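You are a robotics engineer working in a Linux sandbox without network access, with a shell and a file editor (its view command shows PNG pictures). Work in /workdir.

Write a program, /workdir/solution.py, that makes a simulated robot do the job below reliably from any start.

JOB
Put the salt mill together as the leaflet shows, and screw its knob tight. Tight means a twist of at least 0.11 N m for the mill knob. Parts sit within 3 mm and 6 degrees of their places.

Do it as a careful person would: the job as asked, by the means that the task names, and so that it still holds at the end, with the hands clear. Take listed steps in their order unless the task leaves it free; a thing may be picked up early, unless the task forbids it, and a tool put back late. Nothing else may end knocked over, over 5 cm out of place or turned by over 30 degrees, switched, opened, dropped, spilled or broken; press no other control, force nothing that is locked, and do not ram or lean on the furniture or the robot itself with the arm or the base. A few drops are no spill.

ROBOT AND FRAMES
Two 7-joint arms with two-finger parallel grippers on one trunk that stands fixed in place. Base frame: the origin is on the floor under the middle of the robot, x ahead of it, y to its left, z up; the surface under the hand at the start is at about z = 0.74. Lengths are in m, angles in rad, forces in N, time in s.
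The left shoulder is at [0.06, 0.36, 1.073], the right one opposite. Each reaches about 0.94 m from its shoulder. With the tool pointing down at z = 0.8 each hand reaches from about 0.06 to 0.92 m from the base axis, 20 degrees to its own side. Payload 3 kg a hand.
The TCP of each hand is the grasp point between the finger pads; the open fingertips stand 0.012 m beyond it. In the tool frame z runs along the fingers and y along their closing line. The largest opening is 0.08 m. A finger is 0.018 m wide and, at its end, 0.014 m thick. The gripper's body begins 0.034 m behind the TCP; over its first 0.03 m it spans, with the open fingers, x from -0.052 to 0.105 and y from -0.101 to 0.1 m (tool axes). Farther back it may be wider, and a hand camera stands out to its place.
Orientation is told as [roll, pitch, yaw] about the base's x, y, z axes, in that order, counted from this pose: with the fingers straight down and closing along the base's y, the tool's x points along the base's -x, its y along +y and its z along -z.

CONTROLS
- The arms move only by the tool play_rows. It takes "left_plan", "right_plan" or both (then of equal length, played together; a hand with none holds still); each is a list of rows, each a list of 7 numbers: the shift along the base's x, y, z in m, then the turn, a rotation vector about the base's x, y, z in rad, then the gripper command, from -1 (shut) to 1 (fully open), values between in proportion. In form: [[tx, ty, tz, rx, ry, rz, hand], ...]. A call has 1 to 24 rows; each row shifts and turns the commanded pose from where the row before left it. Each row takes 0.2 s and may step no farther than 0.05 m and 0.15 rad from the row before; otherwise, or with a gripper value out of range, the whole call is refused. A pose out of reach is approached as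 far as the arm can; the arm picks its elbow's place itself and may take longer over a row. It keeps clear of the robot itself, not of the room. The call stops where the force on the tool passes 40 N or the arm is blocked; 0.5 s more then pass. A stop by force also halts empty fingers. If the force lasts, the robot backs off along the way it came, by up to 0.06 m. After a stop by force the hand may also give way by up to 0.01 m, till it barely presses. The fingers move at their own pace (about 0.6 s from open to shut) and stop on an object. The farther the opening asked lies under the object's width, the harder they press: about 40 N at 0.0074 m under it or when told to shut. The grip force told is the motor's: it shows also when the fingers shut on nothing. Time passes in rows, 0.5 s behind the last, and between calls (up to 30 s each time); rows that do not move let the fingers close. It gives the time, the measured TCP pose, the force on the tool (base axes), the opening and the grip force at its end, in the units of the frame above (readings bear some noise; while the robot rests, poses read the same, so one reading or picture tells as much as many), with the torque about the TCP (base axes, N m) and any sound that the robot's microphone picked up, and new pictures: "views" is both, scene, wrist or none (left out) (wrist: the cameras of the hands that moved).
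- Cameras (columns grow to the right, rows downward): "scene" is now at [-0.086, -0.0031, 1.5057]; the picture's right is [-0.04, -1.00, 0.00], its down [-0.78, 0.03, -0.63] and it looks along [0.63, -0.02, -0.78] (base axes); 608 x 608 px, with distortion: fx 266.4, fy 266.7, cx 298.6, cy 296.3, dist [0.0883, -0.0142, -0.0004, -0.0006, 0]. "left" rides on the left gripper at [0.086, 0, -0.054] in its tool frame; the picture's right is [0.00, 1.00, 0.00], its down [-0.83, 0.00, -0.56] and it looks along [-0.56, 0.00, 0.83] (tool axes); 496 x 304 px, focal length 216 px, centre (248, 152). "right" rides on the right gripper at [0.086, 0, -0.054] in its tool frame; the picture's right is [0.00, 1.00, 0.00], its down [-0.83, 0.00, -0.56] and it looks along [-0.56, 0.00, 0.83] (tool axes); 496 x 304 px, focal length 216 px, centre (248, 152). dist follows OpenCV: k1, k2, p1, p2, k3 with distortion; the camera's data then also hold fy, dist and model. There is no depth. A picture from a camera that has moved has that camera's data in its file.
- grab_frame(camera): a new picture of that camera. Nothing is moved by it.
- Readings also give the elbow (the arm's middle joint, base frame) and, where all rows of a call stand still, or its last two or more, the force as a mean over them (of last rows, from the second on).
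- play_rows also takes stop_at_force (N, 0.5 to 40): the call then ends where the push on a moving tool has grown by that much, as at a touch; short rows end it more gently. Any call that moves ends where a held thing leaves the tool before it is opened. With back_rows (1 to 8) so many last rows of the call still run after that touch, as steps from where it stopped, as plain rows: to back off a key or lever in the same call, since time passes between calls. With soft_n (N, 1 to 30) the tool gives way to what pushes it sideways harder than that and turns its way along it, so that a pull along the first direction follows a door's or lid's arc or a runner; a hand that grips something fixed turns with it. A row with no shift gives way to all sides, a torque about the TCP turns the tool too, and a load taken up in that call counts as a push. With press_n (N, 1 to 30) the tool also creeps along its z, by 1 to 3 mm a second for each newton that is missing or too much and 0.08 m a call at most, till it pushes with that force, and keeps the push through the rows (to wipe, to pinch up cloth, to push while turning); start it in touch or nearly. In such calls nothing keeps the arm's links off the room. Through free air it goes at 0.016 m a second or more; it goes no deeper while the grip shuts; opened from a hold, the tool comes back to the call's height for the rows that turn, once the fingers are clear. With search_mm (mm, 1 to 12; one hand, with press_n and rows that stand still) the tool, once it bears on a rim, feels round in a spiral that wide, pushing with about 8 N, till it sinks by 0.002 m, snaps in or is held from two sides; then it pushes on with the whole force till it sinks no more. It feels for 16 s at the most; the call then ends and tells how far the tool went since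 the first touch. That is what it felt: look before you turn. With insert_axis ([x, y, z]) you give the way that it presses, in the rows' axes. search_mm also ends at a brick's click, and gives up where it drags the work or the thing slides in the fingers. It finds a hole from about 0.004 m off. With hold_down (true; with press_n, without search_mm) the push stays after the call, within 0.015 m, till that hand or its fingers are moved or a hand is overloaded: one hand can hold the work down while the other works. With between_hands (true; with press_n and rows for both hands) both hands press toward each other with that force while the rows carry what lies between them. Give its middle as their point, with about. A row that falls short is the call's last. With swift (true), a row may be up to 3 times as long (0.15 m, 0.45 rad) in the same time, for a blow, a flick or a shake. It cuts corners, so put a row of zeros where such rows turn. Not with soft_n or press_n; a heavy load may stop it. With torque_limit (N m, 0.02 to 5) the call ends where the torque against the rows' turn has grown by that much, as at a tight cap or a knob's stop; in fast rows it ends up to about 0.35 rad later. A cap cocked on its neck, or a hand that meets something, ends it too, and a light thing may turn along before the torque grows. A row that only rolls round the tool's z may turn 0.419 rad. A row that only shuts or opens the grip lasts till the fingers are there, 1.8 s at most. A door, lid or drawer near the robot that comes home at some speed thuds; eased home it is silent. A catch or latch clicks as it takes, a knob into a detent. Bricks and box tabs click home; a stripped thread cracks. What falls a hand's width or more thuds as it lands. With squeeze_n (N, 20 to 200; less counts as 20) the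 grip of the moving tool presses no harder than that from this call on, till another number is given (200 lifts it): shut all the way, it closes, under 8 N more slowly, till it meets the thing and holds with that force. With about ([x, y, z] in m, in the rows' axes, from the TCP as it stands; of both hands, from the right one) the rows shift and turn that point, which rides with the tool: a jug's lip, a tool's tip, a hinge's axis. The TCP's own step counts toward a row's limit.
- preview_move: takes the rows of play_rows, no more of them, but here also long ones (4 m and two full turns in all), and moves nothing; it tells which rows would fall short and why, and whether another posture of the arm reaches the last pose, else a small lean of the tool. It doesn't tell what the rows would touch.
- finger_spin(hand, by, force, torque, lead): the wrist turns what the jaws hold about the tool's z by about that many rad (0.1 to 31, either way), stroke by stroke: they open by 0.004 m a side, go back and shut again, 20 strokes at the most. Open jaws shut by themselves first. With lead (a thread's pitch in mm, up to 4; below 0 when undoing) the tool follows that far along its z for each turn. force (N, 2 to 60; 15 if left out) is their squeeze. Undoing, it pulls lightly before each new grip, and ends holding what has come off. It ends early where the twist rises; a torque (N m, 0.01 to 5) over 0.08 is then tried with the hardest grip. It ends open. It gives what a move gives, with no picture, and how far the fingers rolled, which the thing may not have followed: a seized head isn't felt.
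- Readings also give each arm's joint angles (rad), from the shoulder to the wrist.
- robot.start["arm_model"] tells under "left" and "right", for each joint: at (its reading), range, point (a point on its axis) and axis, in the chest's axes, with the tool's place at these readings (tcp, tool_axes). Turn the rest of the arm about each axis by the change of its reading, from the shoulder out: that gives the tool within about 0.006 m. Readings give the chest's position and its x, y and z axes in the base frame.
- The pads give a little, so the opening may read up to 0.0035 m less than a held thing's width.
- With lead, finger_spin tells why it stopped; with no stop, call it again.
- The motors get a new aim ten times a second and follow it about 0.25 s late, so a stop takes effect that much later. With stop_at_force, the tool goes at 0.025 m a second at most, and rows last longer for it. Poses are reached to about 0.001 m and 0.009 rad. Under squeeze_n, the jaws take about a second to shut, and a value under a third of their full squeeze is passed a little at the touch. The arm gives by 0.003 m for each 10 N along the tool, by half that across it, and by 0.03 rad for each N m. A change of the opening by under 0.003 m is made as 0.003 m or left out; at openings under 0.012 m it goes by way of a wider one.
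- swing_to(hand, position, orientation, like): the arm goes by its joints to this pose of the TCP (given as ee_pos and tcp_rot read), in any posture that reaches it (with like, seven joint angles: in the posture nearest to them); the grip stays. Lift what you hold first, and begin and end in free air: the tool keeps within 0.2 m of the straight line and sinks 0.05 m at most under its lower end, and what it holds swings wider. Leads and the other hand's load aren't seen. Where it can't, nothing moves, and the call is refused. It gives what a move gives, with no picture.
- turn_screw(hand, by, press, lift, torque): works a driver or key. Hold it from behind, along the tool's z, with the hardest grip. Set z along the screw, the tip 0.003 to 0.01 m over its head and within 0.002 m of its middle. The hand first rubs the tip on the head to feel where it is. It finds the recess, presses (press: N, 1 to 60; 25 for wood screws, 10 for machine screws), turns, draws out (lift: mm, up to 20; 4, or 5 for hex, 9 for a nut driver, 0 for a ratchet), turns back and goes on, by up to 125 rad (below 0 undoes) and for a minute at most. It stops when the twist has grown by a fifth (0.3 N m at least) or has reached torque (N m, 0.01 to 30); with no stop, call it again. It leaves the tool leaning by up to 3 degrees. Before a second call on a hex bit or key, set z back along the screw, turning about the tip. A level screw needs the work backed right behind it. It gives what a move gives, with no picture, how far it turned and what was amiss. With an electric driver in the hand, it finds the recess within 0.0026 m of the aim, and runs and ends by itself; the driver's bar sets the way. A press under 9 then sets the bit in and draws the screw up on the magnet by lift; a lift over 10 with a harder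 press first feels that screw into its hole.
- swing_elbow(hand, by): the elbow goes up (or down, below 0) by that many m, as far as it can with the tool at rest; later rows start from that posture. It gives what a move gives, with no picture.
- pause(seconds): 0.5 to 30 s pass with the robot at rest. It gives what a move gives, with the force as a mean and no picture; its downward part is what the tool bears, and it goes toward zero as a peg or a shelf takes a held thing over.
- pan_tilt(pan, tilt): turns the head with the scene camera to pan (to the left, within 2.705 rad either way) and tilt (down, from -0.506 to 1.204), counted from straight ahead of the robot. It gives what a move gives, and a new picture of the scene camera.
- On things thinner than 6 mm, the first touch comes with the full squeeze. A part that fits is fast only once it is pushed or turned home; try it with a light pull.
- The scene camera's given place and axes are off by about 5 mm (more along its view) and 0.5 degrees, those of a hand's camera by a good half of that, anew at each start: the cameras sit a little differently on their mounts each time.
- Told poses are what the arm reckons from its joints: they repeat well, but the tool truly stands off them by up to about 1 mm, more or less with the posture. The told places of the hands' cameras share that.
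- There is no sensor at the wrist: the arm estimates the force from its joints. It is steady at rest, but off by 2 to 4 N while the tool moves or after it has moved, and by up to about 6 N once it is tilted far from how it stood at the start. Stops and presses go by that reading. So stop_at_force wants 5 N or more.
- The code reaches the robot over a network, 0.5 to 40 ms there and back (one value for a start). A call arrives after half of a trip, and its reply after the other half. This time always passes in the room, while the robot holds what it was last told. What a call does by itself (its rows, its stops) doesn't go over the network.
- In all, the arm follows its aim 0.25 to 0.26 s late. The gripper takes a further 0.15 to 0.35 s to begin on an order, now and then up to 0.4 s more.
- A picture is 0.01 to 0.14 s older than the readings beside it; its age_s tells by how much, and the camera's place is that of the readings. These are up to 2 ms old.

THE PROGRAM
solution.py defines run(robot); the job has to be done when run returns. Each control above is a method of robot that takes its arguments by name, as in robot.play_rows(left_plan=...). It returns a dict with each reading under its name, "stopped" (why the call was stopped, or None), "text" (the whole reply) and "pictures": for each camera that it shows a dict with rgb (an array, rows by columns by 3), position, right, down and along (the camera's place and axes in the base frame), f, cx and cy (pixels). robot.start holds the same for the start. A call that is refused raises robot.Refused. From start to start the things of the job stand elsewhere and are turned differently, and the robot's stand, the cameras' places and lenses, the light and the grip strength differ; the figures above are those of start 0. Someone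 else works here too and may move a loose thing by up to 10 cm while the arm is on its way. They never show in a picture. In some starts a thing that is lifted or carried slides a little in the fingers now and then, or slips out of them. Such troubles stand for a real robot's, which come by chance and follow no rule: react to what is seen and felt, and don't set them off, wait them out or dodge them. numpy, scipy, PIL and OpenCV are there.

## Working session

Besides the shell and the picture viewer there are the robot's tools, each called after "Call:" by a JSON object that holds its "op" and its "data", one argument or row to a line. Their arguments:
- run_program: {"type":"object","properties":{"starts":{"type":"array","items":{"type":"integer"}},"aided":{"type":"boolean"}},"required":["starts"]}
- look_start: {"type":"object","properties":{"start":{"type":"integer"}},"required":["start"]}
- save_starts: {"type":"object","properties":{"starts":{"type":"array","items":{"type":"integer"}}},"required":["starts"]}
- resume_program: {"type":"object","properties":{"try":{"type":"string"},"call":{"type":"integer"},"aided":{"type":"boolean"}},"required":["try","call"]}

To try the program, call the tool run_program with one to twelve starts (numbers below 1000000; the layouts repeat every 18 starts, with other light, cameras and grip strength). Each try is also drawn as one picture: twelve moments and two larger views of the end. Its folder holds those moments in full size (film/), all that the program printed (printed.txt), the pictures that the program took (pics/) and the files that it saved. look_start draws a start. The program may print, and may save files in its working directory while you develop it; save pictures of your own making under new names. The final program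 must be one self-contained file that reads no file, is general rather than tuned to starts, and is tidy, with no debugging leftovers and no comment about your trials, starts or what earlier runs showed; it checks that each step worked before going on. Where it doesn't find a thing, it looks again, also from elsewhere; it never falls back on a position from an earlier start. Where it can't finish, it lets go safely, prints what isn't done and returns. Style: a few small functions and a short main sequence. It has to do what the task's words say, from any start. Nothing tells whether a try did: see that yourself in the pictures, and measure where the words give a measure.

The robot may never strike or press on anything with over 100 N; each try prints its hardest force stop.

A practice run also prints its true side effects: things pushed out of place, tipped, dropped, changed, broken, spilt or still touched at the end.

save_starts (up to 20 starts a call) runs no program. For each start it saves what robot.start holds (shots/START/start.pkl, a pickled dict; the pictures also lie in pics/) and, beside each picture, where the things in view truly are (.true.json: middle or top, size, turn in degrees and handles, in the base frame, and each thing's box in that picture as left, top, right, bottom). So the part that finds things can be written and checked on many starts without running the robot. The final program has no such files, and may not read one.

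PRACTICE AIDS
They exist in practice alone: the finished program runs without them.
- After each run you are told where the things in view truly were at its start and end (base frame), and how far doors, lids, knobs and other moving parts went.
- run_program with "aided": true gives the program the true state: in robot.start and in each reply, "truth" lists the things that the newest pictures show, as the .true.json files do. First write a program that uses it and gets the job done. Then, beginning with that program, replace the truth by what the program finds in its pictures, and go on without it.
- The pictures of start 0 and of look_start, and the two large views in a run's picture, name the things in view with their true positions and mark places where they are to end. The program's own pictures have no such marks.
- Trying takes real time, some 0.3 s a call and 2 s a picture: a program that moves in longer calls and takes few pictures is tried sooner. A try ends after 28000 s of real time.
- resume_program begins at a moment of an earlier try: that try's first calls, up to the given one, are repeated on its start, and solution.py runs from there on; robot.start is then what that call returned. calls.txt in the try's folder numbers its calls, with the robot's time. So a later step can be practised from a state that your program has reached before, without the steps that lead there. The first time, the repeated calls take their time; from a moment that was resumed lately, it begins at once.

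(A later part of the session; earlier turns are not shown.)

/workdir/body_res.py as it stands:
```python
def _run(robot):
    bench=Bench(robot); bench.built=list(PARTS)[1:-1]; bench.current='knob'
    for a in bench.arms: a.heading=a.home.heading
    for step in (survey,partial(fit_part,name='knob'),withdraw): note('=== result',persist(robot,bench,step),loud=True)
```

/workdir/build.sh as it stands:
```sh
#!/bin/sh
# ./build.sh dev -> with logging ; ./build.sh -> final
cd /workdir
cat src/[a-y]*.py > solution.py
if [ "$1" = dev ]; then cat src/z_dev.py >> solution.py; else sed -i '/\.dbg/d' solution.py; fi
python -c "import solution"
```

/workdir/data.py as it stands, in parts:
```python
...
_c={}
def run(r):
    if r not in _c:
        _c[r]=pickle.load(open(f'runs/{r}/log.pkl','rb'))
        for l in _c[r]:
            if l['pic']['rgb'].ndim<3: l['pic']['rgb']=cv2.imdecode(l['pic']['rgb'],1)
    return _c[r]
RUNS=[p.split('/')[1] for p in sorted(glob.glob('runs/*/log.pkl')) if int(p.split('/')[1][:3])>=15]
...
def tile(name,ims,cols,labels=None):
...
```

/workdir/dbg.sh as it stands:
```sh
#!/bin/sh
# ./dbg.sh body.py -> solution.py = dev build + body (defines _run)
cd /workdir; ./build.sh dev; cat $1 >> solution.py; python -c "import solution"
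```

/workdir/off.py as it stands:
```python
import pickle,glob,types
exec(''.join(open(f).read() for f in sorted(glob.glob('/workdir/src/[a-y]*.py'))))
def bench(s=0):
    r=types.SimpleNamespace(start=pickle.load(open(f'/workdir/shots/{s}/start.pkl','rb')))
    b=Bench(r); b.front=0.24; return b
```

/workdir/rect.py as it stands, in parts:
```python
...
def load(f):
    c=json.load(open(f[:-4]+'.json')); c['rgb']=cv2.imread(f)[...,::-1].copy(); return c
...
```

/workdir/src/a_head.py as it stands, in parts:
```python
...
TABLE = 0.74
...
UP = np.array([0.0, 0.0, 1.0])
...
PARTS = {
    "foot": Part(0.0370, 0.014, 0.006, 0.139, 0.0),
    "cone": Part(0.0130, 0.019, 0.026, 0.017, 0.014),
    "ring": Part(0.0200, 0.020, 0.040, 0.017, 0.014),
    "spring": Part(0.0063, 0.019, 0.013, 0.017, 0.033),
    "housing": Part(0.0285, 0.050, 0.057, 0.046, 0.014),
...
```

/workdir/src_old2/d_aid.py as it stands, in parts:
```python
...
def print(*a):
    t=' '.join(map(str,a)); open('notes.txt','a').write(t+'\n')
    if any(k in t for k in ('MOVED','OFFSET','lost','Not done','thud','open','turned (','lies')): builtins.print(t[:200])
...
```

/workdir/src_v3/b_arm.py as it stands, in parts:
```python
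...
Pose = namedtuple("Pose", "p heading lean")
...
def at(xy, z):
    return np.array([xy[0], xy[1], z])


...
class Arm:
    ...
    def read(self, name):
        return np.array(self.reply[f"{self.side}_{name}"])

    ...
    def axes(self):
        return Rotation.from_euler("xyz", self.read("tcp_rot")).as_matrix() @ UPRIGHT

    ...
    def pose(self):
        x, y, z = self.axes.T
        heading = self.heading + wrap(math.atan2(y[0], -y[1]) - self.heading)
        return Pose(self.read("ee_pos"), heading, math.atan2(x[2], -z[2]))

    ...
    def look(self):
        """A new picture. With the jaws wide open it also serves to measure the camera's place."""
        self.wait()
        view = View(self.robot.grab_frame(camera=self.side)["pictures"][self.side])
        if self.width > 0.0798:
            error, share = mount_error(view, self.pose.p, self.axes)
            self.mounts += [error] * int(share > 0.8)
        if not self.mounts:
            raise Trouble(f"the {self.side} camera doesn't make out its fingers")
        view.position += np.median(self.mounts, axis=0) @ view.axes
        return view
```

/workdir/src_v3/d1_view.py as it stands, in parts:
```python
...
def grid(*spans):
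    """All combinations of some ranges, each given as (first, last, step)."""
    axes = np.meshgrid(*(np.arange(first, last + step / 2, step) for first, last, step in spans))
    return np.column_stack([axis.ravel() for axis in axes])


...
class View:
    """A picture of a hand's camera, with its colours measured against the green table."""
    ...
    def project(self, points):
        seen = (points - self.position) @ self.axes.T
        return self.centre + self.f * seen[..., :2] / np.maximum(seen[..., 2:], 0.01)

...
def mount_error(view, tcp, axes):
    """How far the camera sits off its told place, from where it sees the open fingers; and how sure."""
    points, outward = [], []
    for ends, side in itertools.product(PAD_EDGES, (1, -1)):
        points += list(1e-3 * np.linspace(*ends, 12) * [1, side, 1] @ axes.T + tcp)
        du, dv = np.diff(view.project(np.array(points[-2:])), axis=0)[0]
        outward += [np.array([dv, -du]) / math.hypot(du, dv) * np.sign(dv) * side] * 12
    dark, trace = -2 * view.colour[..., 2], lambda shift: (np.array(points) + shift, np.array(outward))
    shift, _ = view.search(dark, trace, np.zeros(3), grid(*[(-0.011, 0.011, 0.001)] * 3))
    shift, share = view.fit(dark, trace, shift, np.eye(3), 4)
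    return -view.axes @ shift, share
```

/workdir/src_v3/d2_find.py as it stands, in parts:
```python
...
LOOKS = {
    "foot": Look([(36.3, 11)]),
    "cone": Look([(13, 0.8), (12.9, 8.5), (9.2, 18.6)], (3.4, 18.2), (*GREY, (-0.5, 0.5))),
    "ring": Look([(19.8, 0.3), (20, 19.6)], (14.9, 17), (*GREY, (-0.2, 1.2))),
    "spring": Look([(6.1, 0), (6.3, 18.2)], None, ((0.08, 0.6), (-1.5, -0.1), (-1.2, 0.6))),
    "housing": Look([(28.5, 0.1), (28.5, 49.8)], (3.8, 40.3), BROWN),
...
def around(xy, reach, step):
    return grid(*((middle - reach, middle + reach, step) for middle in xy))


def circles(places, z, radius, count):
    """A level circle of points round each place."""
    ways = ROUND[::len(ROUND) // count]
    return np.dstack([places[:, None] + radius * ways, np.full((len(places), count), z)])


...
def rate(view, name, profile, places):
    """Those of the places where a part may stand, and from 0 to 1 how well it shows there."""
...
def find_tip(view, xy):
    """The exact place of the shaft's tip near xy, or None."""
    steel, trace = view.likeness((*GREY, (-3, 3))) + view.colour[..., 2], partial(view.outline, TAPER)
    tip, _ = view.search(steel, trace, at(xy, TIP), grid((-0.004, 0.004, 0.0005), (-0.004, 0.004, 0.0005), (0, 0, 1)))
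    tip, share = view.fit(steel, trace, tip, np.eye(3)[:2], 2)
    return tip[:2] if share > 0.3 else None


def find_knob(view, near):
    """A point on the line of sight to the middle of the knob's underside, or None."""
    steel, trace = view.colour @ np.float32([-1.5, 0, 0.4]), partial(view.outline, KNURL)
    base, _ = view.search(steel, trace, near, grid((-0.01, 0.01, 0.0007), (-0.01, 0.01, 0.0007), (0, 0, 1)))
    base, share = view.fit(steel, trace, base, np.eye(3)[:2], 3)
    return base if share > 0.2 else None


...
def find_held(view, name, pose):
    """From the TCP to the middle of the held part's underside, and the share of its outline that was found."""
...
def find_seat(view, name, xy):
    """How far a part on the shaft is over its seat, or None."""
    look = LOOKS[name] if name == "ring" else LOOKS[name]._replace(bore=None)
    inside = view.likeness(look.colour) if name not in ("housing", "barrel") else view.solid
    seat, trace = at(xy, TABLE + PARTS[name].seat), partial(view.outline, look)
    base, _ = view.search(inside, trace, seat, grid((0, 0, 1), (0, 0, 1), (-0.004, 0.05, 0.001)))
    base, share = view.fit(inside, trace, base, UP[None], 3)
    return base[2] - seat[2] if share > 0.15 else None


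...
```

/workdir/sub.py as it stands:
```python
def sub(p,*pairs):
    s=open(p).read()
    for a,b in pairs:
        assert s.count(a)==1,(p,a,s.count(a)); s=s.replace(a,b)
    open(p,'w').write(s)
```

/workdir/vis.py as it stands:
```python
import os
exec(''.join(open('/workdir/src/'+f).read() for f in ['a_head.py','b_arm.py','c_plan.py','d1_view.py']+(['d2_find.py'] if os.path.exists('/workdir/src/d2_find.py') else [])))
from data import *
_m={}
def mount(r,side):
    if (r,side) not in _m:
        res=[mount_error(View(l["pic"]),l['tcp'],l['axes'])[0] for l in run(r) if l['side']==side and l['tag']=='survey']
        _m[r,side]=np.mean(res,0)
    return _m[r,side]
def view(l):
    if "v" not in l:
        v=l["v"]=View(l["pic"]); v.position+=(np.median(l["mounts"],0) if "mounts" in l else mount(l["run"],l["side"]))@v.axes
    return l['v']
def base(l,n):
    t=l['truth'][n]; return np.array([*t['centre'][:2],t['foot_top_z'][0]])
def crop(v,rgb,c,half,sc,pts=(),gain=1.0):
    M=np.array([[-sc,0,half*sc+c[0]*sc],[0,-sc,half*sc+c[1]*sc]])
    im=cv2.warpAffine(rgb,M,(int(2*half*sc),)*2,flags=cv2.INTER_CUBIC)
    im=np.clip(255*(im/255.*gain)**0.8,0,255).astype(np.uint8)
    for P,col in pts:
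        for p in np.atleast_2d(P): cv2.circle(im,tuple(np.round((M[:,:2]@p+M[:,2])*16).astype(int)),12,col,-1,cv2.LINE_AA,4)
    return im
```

```bash
cd /workdir && python - <<'EOF'
from vis import *
L=run('050_start133')
for l in L[:6]:
    e,s=mount_error(View(l['pic']),l['tcp'],l['axes']); print(l['side'],l['width'],round(s,2),(1e3*e).round(1))
import data
for r in RUNS:
    if int(r[:3])<31: continue
    try: L=pickle.load(open(f'runs/{r}/log.pkl','rb'))[:4]
    except Exception: continue
    o=[]
    for l in L:
        if l['pic']['rgb'].ndim<3: l['pic']['rgb']=cv2.imdecode(l['pic']['rgb'],1)
        o.append((l['width'],round(float(mount_error(View(l['pic']),l['tcp'],l['axes'])[1]),2)))
    print(r,o)
EOF
```

```text
left 0.08 1.0 [ 2.  -2.8  1.7]
left 0.08 1.0 [ 2.  -2.6  1.8]
right 0.0796 1.0 [ 0.5 -0.6  2.3]
left 0.08 1.0 [ 2.5 -2.7  1.8]
left 0.08 1.0 [ 2.2 -2.7  1.6]
right 0.0796 1.0 [ 0.5 -0.8  2. ]
031_start14 [(0.0801, 1.0), (0.0801, 1.0), (0.0801, 1.0), (0.0801, 1.0)]
031_start17 [(0.08, 1.0), (0.08, 1.0), (0.08, 1.0), (0.08, 1.0)]
033_start3 [(0.08, 1.0), (0.08, 1.0), (0.08, 1.0), (0.08, 0.99)]
033_start9 [(0.08, 1.0), (0.08, 1.0), (0.08, 1.0), (0.08, 1.0)]
034_start2 [(0.08, 1.0), (0.08, 1.0), (0.08, 1.0), (0.08, 1.0)]
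034_start9 [(0.08, 1.0), (0.08, 1.0), (0.08, 1.0), (0.08, 1.0)]
035_start111 [(0.0799, 1.0), (0.0799, 1.0), (0.0799, 1.0), (0.0799, 1.0)]
036_start110 []
037_start114 [(0.0801, 1.0), (0.0801, 1.0), (0.0801, 1.0), (0.0801, 1.0)]
038_start113 []
039_start116 [(0.08, 1.0), (0.08, 1.0), (0.08, 1.0), (0.08, 1.0)]
039_start117 [(0.08, 1.0), (0.08, 1.0), (0.08, 1.0), (0.08, 1.0)]
039_start118 [(0.0799, 1.0), (0.0799, 1.0), (0.0799, 1.0), (0.0799, 1.0)]
040_start116 []
041_start116 []
042_start116 []
043_start116 []
044_start116 []
045_start116 []
046_start111 [(0.0799, 1.0), (0.0799, 1.0), (0.0799, 1.0), (0.0799, 1.0)]
046_start113 [(0.08, 0.83), (0.08, 1.0), (0.08, 1.0), (0.08, 1.0)]
046_start117 [(0.08, 1.0), (0.08, 1.0), (0.08, 1.0), (0.08, 1.0)]
047_start119 [(0.08, 1.0), (0.08, 1.0), (0.08, 1.0), (0.08, 0.99)]
047_start120 [(0.0799, 1.0), (0.0799, 1.0), (0.0799, 1.0), (0.0799, 0.99)]
047_start121 [(0.0799, 1.0), (0.0799, 1.0), (0.0799, 1.0), (0.0799, 1.0)]
047_start122 [(0.08, 1.0), (0.08, 1.0), (0.08, 1.0), (0.08, 0.99)]
047_start123 [(0.0802, 1.0), (0.0802, 1.0), (0.0802, 1.0), (0.0802, 1.0)]
047_start124 [(0.08, 1.0), (0.08, 1.0), (0.08, 1.0), (0.08, 1.0)]
047_start125 [(0.0799, 1.0), (0.0799, 1.0), (0.0799, 1.0), (0.0799, 1.0)]
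047_start126 [(0.08, 1.0), (0.08, 1.0), (0.08, 1.0), (0.08, 1.0)]
047_start127 [(0.0801, 1.0), (0.0801, 1.0), (0.0801, 0.99), (0.0801, 0.98)]
048_start126 [(0.0503, 0.55), (0.0503, 0.5), (0.0503, 0.51), (0.0503, 0.51)]
050_start133 [(0.08, 1.0), (0.08, 1.0), (0.0796, 1.0), (0.08, 1.0)]
```

```bash
cd /workdir && python - <<'EOF'
from sub import sub
sub('src/b_arm.py',("if self.width > 0.0798:","if self.width > 0.079:"))
EOF
./dbg.sh body_res.py
cat > t_share.py <<'EOF'
from vis import *
import sys,collections
from multiprocessing import Pool
_fit=View.fit; SH=[]
def fit(*a):
    r=_fit(*a); SH.append(r[1]); return r
View.fit=fit
def one(r):
    out=collections.defaultdict(list)
    for l in run(r):
        T=l['truth']; n=l['name']
        if 'foot' not in T: continue
        f=np.array(T['foot']['centre'][:2])
        if l['tag']=='aim':
            v=view(l); find_tip(v,f); out['tip'].append(SH[-1]); out['h_'+n].append(find_held(v,n,Pose(l['tcp'],l['heading'],l['lean']))[1])
        if l['tag']=='check_seat':
            o=find_seat(view(l),n,f); out['s_'+n].append(SH[-1]); out['o_'+n].append(1e3*(o or 0))
        if l['tag']=='locate_knob':
            find_knob(view(l),at(f,TABLE+.155)); out['knob'].append(SH[-1])
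    _c.clear() if '_c' in globals() else None
    return {k:min(v) for k,v in out.items()}
R=[r for r in RUNS if r[:3] in sys.argv[1:]]
res=Pool(2).map(one,R)
for k in sorted({k for r in res for k in r}): print(f'{k:10}',' '.join(f"{r[k]:5.2f}" if k in r else '    -' for r in res))
EOF
python t_share.py 031 035 039 047
```

```text
h_barrel    0.55  0.47  0.52  0.61  0.51  0.47  0.51  0.66  0.53  0.58  0.49  0.54  0.66  0.63  0.53
h_cone      0.56  0.66  0.72  0.59  0.66  0.65  0.72  0.60  0.66  0.66  0.69  0.62  0.68  0.70  0.73
h_head      0.51  0.38  0.55  0.65     -  0.63  0.58  0.75  0.75  0.65  0.46  0.75  0.71  0.68  0.78
h_housing   0.62  0.67  0.65  0.67  0.67  0.62  0.62  0.70  0.71  0.66  0.65  0.72  0.70  0.68  0.67
h_knob         -  0.37  0.52  0.34     -     -  0.41  0.40  0.43  0.36  0.47  0.40  0.50  0.38  0.48
h_plate     0.64  0.64  0.67  0.64  0.63  0.60  0.64  0.75  0.53  0.63  0.68  0.58  0.53  0.65  0.72
h_ring      0.47  0.45  0.36  0.46  0.39  0.51  0.46  0.54  0.51  0.49  0.40  0.55  0.53  0.71  0.47
h_spring    0.58  0.66  0.72  0.69  0.68  0.67  0.70  0.63  0.66  0.68  0.70  0.68  0.69  0.72  0.70
knob           -  0.31  0.35     -     -     -  0.45  0.38  0.40  0.41  0.37  0.43  0.37  0.38  0.32
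o_barrel   -5.45  1.70 -3.50  0.38 -1.31 -2.66 -1.03 -2.14  0.82 -2.90 -1.48 -2.94 -0.76 -6.63 -4.12
o_head     -2.62  5.16  2.80  2.08     - -0.31 -0.22 -0.10  1.83 -1.46 -0.86  0.19  2.22 -3.35 -1.23
o_housing  -3.04  2.36  0.25 -0.28 -0.38 -0.13 -2.43  1.42  0.68 -0.82 -0.80  0.29  0.19  0.00  1.27
o_plate    -3.43  1.04  0.93 -1.38  1.25  1.65 -2.08  1.87  3.13 -1.10 -1.21  2.27 -3.91  0.49  0.61
o_ring     -1.94  3.28  4.20 -1.17  0.65  4.01  1.91  4.10  6.37  2.48  0.38  3.86  4.21  2.56  3.93
o_spring    0.82  4.01  0.66  1.58 -1.59 -0.01 -0.74  2.88  4.45  4.04  3.76  2.92  4.21  2.26  1.79
s_barrel    0.40  0.47  0.36  0.50  0.34  0.21  0.39  0.48  0.35  0.41  0.44  0.32  0.46  0.22  0.28
s_head      0.83  0.75  0.58  0.58     -  0.54  0.81  0.75  0.77  0.58  0.74  0.72  0.69  0.73  0.79
s_housing   0.59  0.58  0.57  0.58  0.47  0.57  0.46  0.40  0.54  0.56  0.57  0.56  0.58  0.13  0.56
s_plate     0.93  0.96  0.62  0.48  0.73  0.40  0.93  0.79  0.68  0.90  0.88  0.92  0.76  0.56  0.91
s_ring      0.60  0.50  0.39  0.52  0.49  0.38  0.30  0.49  0.34  0.50  0.57  0.54  0.55  0.34  0.45
s_spring    0.56  0.57  0.49  0.36  0.54  0.46  0.46  0.46  0.47  0.40  0.35  0.58  0.49  0.32  0.46
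tip         0.47  0.61  0.54  0.41  0.54  0.49  0.52  0.56  0.52  0.37  0.51  0.40  0.53  0.48  0.50
```

Call:
{"op": "resume_program", "data": {
  "try": "049_start133",
  "call": 509,
  "aided": true
}}

```text
start 133: the program ran to its end; ended at 1261 s after 248 calls; force stops 0; side effects: none; picture: runs/051_start133/film.png
truly, at the start (base frame, m): mill foot middle [0.595, -0.153, 0.821], turned -15.0 degrees; grinding cone middle [0.756, -0.081, 0.749], turned 171.0 degrees; grinding ring middle [0.762, 0.053, 0.75], turned 17.0 degrees; mill spring middle [0.796, 0.183, 0.749], turned -102.0 degrees; mill housing middle [0.856, -0.372, 0.765], turned 58.0 degrees; clear barrel middle [0.858, 0.102, 0.77], turned 58.0 degrees; barrel plate middle [0.716, -0.252, 0.747], turned -89.0 degrees; mill head middle [0.664, 0.002, 0.753], turned -49.0 degrees; mill knob middle [0.723, -0.366, 0.749], turned -10.0 degrees; salt mill leaflet middle [1.026, -0.087, 0.873], turned -90.0 degrees
truly, at the end (base frame, m): mill foot middle [0.462, 0.09, 0.821], turned -19.0 degrees; grinding cone middle [0.462, 0.09, 0.763], turned 162.0 degrees; grinding ring middle [0.462, 0.089, 0.764], turned 24.0 degrees; mill housing middle [0.463, 0.09, 0.779], turned 89.0 degrees; clear barrel middle [0.462, 0.09, 0.827], turned 53.0 degrees; barrel plate middle [0.462, 0.09, 0.858], turned -90.0 degrees; mill head middle [0.462, 0.09, 0.879], turned -52.0 degrees; mill knob middle [0.462, 0.09, 0.901], turned 175.0 degrees
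731s === result None
731s [3] TROUBLE in [('put_on', 'knob'), ('set_upright', 'knob'), ('examine', 'knob')] Cramped('no hand has room to work')
813s [10] examine knob [ 0.57 -0.82  0.  ] truth ([0.508, -0.042, 0.752], 90, -148.0)
838s     play_rows ['heard: thud', 'stopped in row 8 (right hand): the held thing left the tool; the commanded pose is now the measured one']
838s [10] TROUBLE in [('put_on', 'knob'), ('set_upright', 'knob'), ('carry', 'knob')] Trouble("the knob isn't in the jaws")
887s [15] examine knob [-0. -0. -1.] truth ([0.504, -0.109, 0.749], 180, -154.0)
932s [16] examine knob [-0.87  0.5   0.  ] truth ([0.576, 0.275, 0.752], 90, -130.0)
982s [17] examine knob [0. 0. 1.] truth ([0.581, 0.268, 0.749], 0, -93.0)
1242s === result None
1261s === result None
end 26 pictures {'cone': (0.754, 0), 'spring': (0.773, 0)}
```

```bash
cd /workdir; python - <<'EOF'
from vis import *
ims=[];lab=[]
for r in ('047_start126','047_start121','039_start118'):
    for l in run(r):
        if l['tag']=='check_seat' and l['name'] in('ring','housing','barrel','plate'):
            v=view(l); n=l['name']; f=np.array(l['truth']['foot']['centre'][:2]); o=find_seat(v,n,f)
            c=at(f,TABLE+PARTS[n].seat+PARTS[n].height/2)
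            ims.append(crop(v,l['pic']['rgb'],v.project(c),75,1.0,[(v.dbg[0],(255,0,0))])); lab.append(f'{r[-3:]} {n} {o and round(1e3*o,1)}')
            ims.append(crop(v,np.dstack([v.solid*255]*3).astype(np.uint8),v.project(c),75,1.0)); lab.append('')
tile('/tmp/a.png',ims,8,lab)
EOF
```

```text
(no output)
```

View /tmp/a.png

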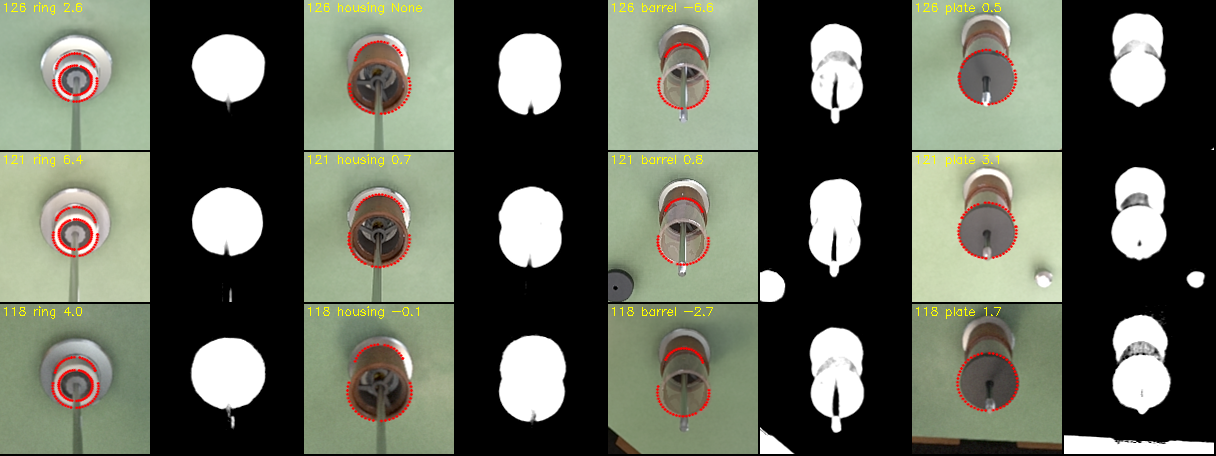

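```bash
cd /workdir && python - <<'EOF'
from sub import sub
sub('src/d2_find.py',("base, share = view.fit(inside, trace, base, UP[None], 3)","base, share = view.fit(inside, trace, base, np.array([UP, view.axes[0]]), 3)"))
EOF
python t_share.py 031 035 039 047 | grep "^[os]_"; grep -h "find_seat" runs/047_*/notes.txt | awk '{printf "%s:%s ", $4, $6}' | fold -w 200
```

```text
o_barrel   -5.49  1.42 -3.45  0.48 -1.84 -3.01 -1.05 -1.77 -0.47 -2.68 -1.63 -2.59 -0.79 -6.86 -4.24
o_head     -2.11  5.17  1.18  2.05     -  0.24 -0.26  0.03  1.81  0.53 -0.65  0.37  2.19 -1.95 -1.18
o_housing  -3.06  2.14  0.23 -0.32 -0.18 -0.20 -2.08  1.20  0.57 -0.90 -0.88  0.31  0.28 -0.96  1.02
o_plate    -3.37  0.98  0.80 -1.43  1.14  0.56 -2.04  1.61  3.11 -1.17 -1.06  2.02 -3.43  0.54  0.61
o_ring     -2.06  3.23  3.25 -1.30  0.77  3.10  1.04  3.67  5.95  1.71  0.36  4.25  4.12  1.74  3.80
o_spring    0.96  3.79  0.47  3.31 -1.40 -0.03 -0.98  1.37  4.56  3.82  3.76  3.25  4.25  2.24  1.58
s_barrel    0.48  0.48  0.35  0.49  0.34  0.38  0.39  0.49  0.39  0.43  0.45  0.39  0.46  0.40  0.39
s_head      0.87  0.77  0.70  0.58     -  0.83  0.85  0.79  0.79  0.85  0.73  0.76  0.83  0.83  0.75
s_housing   0.59  0.58  0.58  0.58  0.47  0.59  0.58  0.58  0.55  0.58  0.58  0.56  0.58  0.58  0.58
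s_plate     0.93  0.95  0.78  0.92  0.89  0.94  0.93  0.87  0.72  0.89  0.88  0.93  0.92  0.88  0.91
s_ring      0.59  0.52  0.54  0.55  0.67  0.53  0.55  0.51  0.37  0.55  0.56  0.56  0.57  0.50  0.61
s_spring    0.56  0.60  0.53  0.39  0.59  0.61  0.43  0.50  0.47  0.51  0.37  0.46  0.51  0.55  0.45
ring:0.0011 spring:0.0012 housing:-0.0005 barrel:-0.0015 plate:-0.0007 head:-0.0010 ring:0.0027 spring:0.0010 housing:-0.0002 barrel:-0.0035 plate:-0.0004 head:-0.0019 ring:0.0034 spring:0.0018 housin
g:-0.0001 barrel:0.0008 plate:0.0017 head:-0.0007 ring:0.0023 spring:0.0046 housing:-0.0005 barrel:-0.0026 plate:-0.0017 head:-0.0010 ring:0.0009 spring:0.0036 housing:-0.0015 barrel:-0.0015 plate:-0.
0001 head:-0.0001 ring:0.0035 spring:0.0013 housing:-0.0008 barrel:-0.0028 plate:0.0014 head:-0.0011 ring:0.0040 spring:0.0033 housing:-0.0008 barrel:-0.0015 plate:-0.0016 head:0.0022 ring:0.0014 spri
ng:0.0019 housing:-0.0004 barrel:-0.0051 plate:0.0016 head:-0.0020 ring:0.0028 spring:0.0031 housing:0.0014 barrel:-0.0039 plate:0.0005 head:-0.0012 
```

Call:
{"op": "save_starts", "data": {
  "starts": [1000,1001,1002,1003,1004,1005,1006,1007,1008,1009,1010,1011,1012,1013,1014,1015,1016,1017,1018,1019]
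}}

```text
shots/1000: start.pkl, pics/000_scene.true.json, pics/000_right.true.json, pics/000_left.true.json
shots/1001: start.pkl, pics/000_scene.true.json, pics/000_right.true.json, pics/000_left.true.json
shots/1002: start.pkl, pics/000_scene.true.json, pics/000_right.true.json, pics/000_left.true.json
shots/1003: start.pkl, pics/000_scene.true.json, pics/000_right.true.json, pics/000_left.true.json
shots/1004: start.pkl, pics/000_scene.true.json, pics/000_right.true.json, pics/000_left.true.json
shots/1005: start.pkl, pics/000_scene.true.json, pics/000_right.true.json, pics/000_left.true.json
shots/1006: start.pkl, pics/000_scene.true.json, pics/000_right.true.json, pics/000_left.true.json
shots/1007: start.pkl, pics/000_scene.true.json, pics/000_right.true.json, pics/000_left.true.json
shots/1008: start.pkl, pics/000_scene.true.json, pics/000_right.true.json, pics/000_left.true.json
shots/1009: start.pkl, pics/000_scene.true.json, pics/000_right.true.json, pics/000_left.true.json
shots/1010: start.pkl, pics/000_scene.true.json, pics/000_right.true.json, pics/000_left.true.json
shots/1011: start.pkl, pics/000_scene.true.json, pics/000_right.true.json, pics/000_left.true.json
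shots/1012: start.pkl, pics/000_scene.true.json, pics/000_right.true.json, pics/000_left.true.json
shots/1013: start.pkl, pics/000_scene.true.json, pics/000_right.true.json, pics/000_left.true.json
shots/1014: start.pkl, pics/000_scene.true.json, pics/000_right.true.json, pics/000_left.true.json
shots/1015: start.pkl, pics/000_scene.true.json, pics/000_right.true.json, pics/000_left.true.json
shots/1016: start.pkl, pics/000_scene.true.json, pics/000_right.true.json, pics/000_left.true.json
shots/1017: start.pkl, pics/000_scene.true.json, pics/000_right.true.json, pics/000_left.true.json
shots/1018: start.pkl, pics/000_scene.true.json, pics/000_right.true.json, pics/000_left.true.json
shots/1019: start.pkl, pics/000_scene.true.json, pics/000_right.true.json, pics/000_left.true.json
```

Call:
{"op": "save_starts", "data": {
  "starts": [1020,1021,1022,1023,1024,1025,1026,1027,1028,1029,1030,1031,1032,1033,1034,1035,1036,1037,1038,1039]
}}

```text
shots/1020: start.pkl, pics/000_scene.true.json, pics/000_right.true.json, pics/000_left.true.json
shots/1021: start.pkl, pics/000_scene.true.json, pics/000_right.true.json, pics/000_left.true.json
shots/1022: start.pkl, pics/000_scene.true.json, pics/000_right.true.json, pics/000_left.true.json
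shots/1023: start.pkl, pics/000_scene.true.json, pics/000_right.true.json, pics/000_left.true.json
shots/1024: start.pkl, pics/000_scene.true.json, pics/000_right.true.json, pics/000_left.true.json
shots/1025: start.pkl, pics/000_scene.true.json, pics/000_right.true.json, pics/000_left.true.json
shots/1026: start.pkl, pics/000_scene.true.json, pics/000_right.true.json, pics/000_left.true.json
shots/1027: start.pkl, pics/000_scene.true.json, pics/000_right.true.json, pics/000_left.true.json
shots/1028: start.pkl, pics/000_scene.true.json, pics/000_right.true.json, pics/000_left.true.json
shots/1029: start.pkl, pics/000_scene.true.json, pics/000_right.true.json, pics/000_left.true.json
shots/1030: start.pkl, pics/000_scene.true.json, pics/000_right.true.json, pics/000_left.true.json
shots/1031: start.pkl, pics/000_scene.true.json, pics/000_right.true.json, pics/000_left.true.json
shots/1032: start.pkl, pics/000_scene.true.json, pics/000_right.true.json, pics/000_left.true.json
shots/1033: start.pkl, pics/000_scene.true.json, pics/000_right.true.json, pics/000_left.true.json
shots/1034: start.pkl, pics/000_scene.true.json, pics/000_right.true.json, pics/000_left.true.json
shots/1035: start.pkl, pics/000_scene.true.json, pics/000_right.true.json, pics/000_left.true.json
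shots/1036: start.pkl, pics/000_scene.true.json, pics/000_right.true.json, pics/000_left.true.json
shots/1037: start.pkl, pics/000_scene.true.json, pics/000_right.true.json, pics/000_left.true.json
shots/1038: start.pkl, pics/000_scene.true.json, pics/000_right.true.json, pics/000_left.true.json
shots/1039: start.pkl, pics/000_scene.true.json, pics/000_right.true.json, pics/000_left.true.json
```

```bash
cd /workdir && cat > t_shots.py <<'EOF'
from off import *
import json,collections
from multiprocessing import Pool
def one(s):
    b=bench(s); out=[]
    for a in b.arms:
        v=View(a.reply['pictures'][a.side]); e,sh=mount_error(v,a.pose.p,a.axes); v.position+=e@v.axes*(sh>.8)
        d=json.load(open(f'shots/{s}/pics/000_{a.side}.true.json')); d=d if isinstance(d,list) else d.get('things',d)
        sc={}
        for x in d:
            n=x['name'].split()[-1]
            if n in PARTS:
                c=np.array(x['centre']); u=v.project(at(c,TABLE)); r=c-v.position
                if 25<u[0]<470 and 25<u[1]<195 and -r[2]>np.hypot(*r[:2])*1.2:
                    q=rate(v,n,LOOKS[n].profile,around(c[:2],.012,.0025))[1]; sc[n]=q.max(initial=0)
        out.append((s,a.side,a.width,sh,np.abs(e).max(),sc,a.reply['pictures'][a.side]['rgb'].mean()))
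    return out
R=sum(Pool(2).map(one,range(1000,1040)),[])
print('width',collections.Counter(r[2] for r in R)); print('share',sorted((round(float(r[3]),2),r[0],r[1]) for r in R)[:6],'mount',max(r[4] for r in R),'light',np.percentile([r[6] for r in R],[0,50,100]))
for n in PARTS:
    L=sorted((round(float(r[5][n]),2),r[0],r[1][0]) for r in R if n in r[5]); print(n,len(L),L[:5])
EOF
python t_shots.py
```

```text
width Counter({0.08: 48, 0.0799: 18, 0.0801: 14})
share [(1.0, 1000, 'left'), (1.0, 1000, 'right'), (1.0, 1001, 'left'), (1.0, 1001, 'right'), (1.0, 1002, 'left'), (1.0, 1002, 'right')] mount 0.010616872400254733 light [ 86.86598269 113.30745083 145.85918709]
foot 10 [(0.75, 1017, 'l'), (0.86, 1000, 'l'), (0.95, 1010, 'l'), (0.96, 1004, 'l'), (0.96, 1019, 'l')]
cone 19 [(0.71, 1024, 'r'), (0.76, 1015, 'l'), (0.84, 1002, 'l'), (0.85, 1019, 'l'), (0.85, 1021, 'l')]
ring 25 [(0.84, 1034, 'l'), (0.87, 1037, 'l'), (0.88, 1015, 'l'), (0.91, 1022, 'r'), (0.92, 1007, 'r')]
spring 19 [(0.89, 1011, 'l'), (0.93, 1010, 'l'), (0.95, 1002, 'l'), (0.96, 1014, 'r'), (0.96, 1016, 'l')]
housing 12 [(0.7, 1002, 'l'), (0.98, 1005, 'r'), (0.98, 1011, 'r'), (0.98, 1012, 'r'), (0.98, 1021, 'r')]
barrel 20 [(0.79, 1020, 'l'), (0.8, 1035, 'l'), (0.84, 1002, 'l'), (0.86, 1024, 'r'), (0.87, 1031, 'l')]
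plate 19 [(0.64, 1001, 'r'), (0.75, 1015, 'r'), (0.76, 1008, 'r'), (0.76, 1037, 'r'), (0.8, 1003, 'l')]
head 21 [(0.86, 1025, 'l'), (0.91, 1004, 'l'), (0.91, 1022, 'l'), (0.93, 1007, 'l'), (0.93, 1010, 'l')]
knob 28 [(0.73, 1037, 'l'), (0.79, 1006, 'r'), (0.79, 1014, 'r'), (0.84, 1001, 'r'), (0.85, 1007, 'l')]
```

```bash
cd /workdir && python - <<'EOF'
from vis import *
exec(open('off.py').read())
import json
ims=[];lab=[]
for s,side,n in [(1001,1,'plate'),(1015,1,'plate'),(1008,1,'plate'),(1037,1,'plate'),(1024,1,'cone'),(1002,0,'housing'),(1037,0,'knob'),(1017,0,'foot')]:
    a=bench(s).arms[side]; v=View(a.reply['pictures'][a.side]); e,sh=mount_error(v,a.pose.p,a.axes); v.position+=e@v.axes
    d=json.load(open(f'shots/{s}/pics/000_{a.side}.true.json')); d=d if isinstance(d,list) else d.get('things',d)
    c=np.array(next(x for x in d if x['name'].endswith(n))['centre']); c[2]=min(c[2],.76); u=v.project(c)
    ims.append(crop(v,a.reply['pictures'][a.side]['rgb'],u,35,2)); lab.append(f'{s} {n}')
    print(s,n,np.percentile(v.at(v.colour,circles(c[None,:2],TABLE+min(PARTS[n].height,.05),.7*PARTS[n].radius,24))[0],[10,90],axis=0).T.round(2).tolist())
tile('/tmp/a.png',ims,8,lab)
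E=[]
for s in range(1000,1040):
    for a in bench(s).arms: E.append(mount_error(View(a.reply['pictures'][a.side]),a.pose.p,a.axes)[0])
print(np.percentile(np.array(E)*1e3,[0,5,50,95,100],axis=0).round(1))
EOF
```

```text
1001 plate [[0.07, 0.16], [0.14, 0.27], [-1.0, -0.86]]
1015 plate [[0.13, 0.15], [0.22, 0.25], [-0.98, -0.95]]
1008 plate [[0.11, 0.15], [0.19, 0.23], [-0.88, -0.8]]
1037 plate [[0.12, 0.17], [0.22, 0.26], [-1.02, -0.94]]
1024 cone [[0.08, 0.12], [0.16, 0.23], [-0.24, -0.03]]
1002 housing [[0.19, 0.71], [-0.19, 0.04], [-1.59, -1.01]]
1037 knob [[0.09, 0.17], [0.11, 0.24], [-0.2, 0.31]]
1017 foot [[0.14, 0.17], [0.18, 0.21], [-0.25, 0.72]]
[[ -4.7  -3.7 -10.6]
 [ -2.5  -2.7  -5.8]
 [  0.    0.5   0.2]
 [  2.3   3.    4.9]
 [  3.4   3.7  10.4]]
```

View /tmp/a.png

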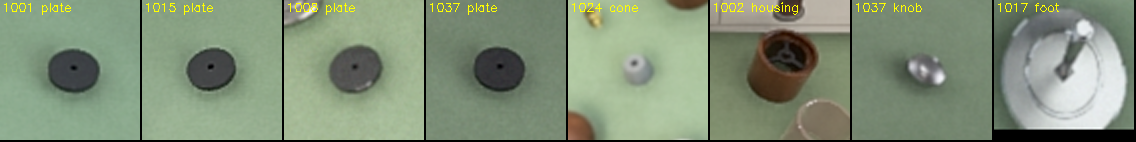

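```bash
cd /workdir && python - <<'EOF'
from sub import sub
sub('src/d1_view.py',("grid(*[(-0.011, 0.011, 0.001)] * 3)","grid(*[(-0.015, 0.015, 0.001)] * 3)"))
EOF
python t_shots.py | head -2; ./build.sh; awk 'length>120' solution.py; grep -c -i "dbg\|truth" solution.py; cp solution.py final_b.py; rm -rf src_v4; cp -r src src_v4; tail -62 solution.py
```

```text
width Counter({0.08: 48, 0.0799: 18, 0.0801: 14})
share [(1.0, 1000, 'left'), (1.0, 1000, 'right'), (1.0, 1001, 'left'), (1.0, 1001, 'right'), (1.0, 1002, 'left'), (1.0, 1002, 'right')] mount 0.010616872400254732 light [ 86.86598269 113.30745083 145.85918709]
0
    if name not in bench.built:
        put_on(bench, name)
    {"cone": centre_cone, "knob": screw_knob}.get(name, partial(check_seat, name=name))(bench)
    bench.current = None


# ---------------------------------------------------------------- the job

def withdraw(bench):
    """Free both hands, the upper one first: let go of the mill, go home, and put down what is carried."""
    for arm in sorted(bench.arms, key=lambda arm: arm.pose.lean):
        if arm.pose.lean > STEEP + 0.1 and arm.pose.p[2] < TIP:
            arm.move(level(arm.pose, arm.pose.p[2] + 0.005))
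            arm.jaws(0.08)
            arm.move(shifted(arm.pose, -0.09))
        elif not arm.holds():
            arm.load = None
            arm.jaws(max(arm.width + 0.016, 0.045))
        go_home(bench, arm)
    for arm in bench.arms:
        if arm.load:
            put_aside(bench, arm)


def make_way(bench):
    """Move away whatever crowds the part in question, or the mill, the most."""
    sites = [name for name in (bench.current, "foot") if name in bench.places]
    neighbours = [(math.dist(bench.places[site], xy), name) for site in sites
                  for name, xy in bench.places.items() if name not in (site, bench.current)]
    distance, nearest = min(neighbours, default=(1.0, None))
    if distance < 0.13:
        put_aside(bench, pick(bench, nearest, LEANS[::-1] if nearest == "foot" else LEANS))


def persist(robot, bench, step):
    """Do a step; after trouble free the hands, look over the table and try it afresh. Returns the last trouble."""
    reason = None
    for _ in range(10):
        try:
            if reason:
                withdraw(bench)
            if reason and step not in (survey, withdraw):
                survey(bench)
                if isinstance(reason, Cramped):
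                    make_way(bench)
            return step(bench)
        except (Trouble, robot.Refused) as trouble:
            reason = trouble
            bench.failed += [bench.latest] * (bench.latest is not None)
    return reason


def run(robot):
    bench = Bench(robot)
    steps = {"find the parts": survey, "make room round the foot": make_room}
    steps |= {f"fit the {name}": partial(fit_part, name=name) for name in PARTS if name != "foot"}
    for index, step in enumerate(steps.values()):
        if reason := persist(robot, bench, step):
            print(f"Stopped, as {reason}. Not done: {'; '.join(list(steps)[index:])}.")
            break
    if reason := persist(robot, bench, withdraw):
        print(f"The hands aren't clear, as {reason}.")
```

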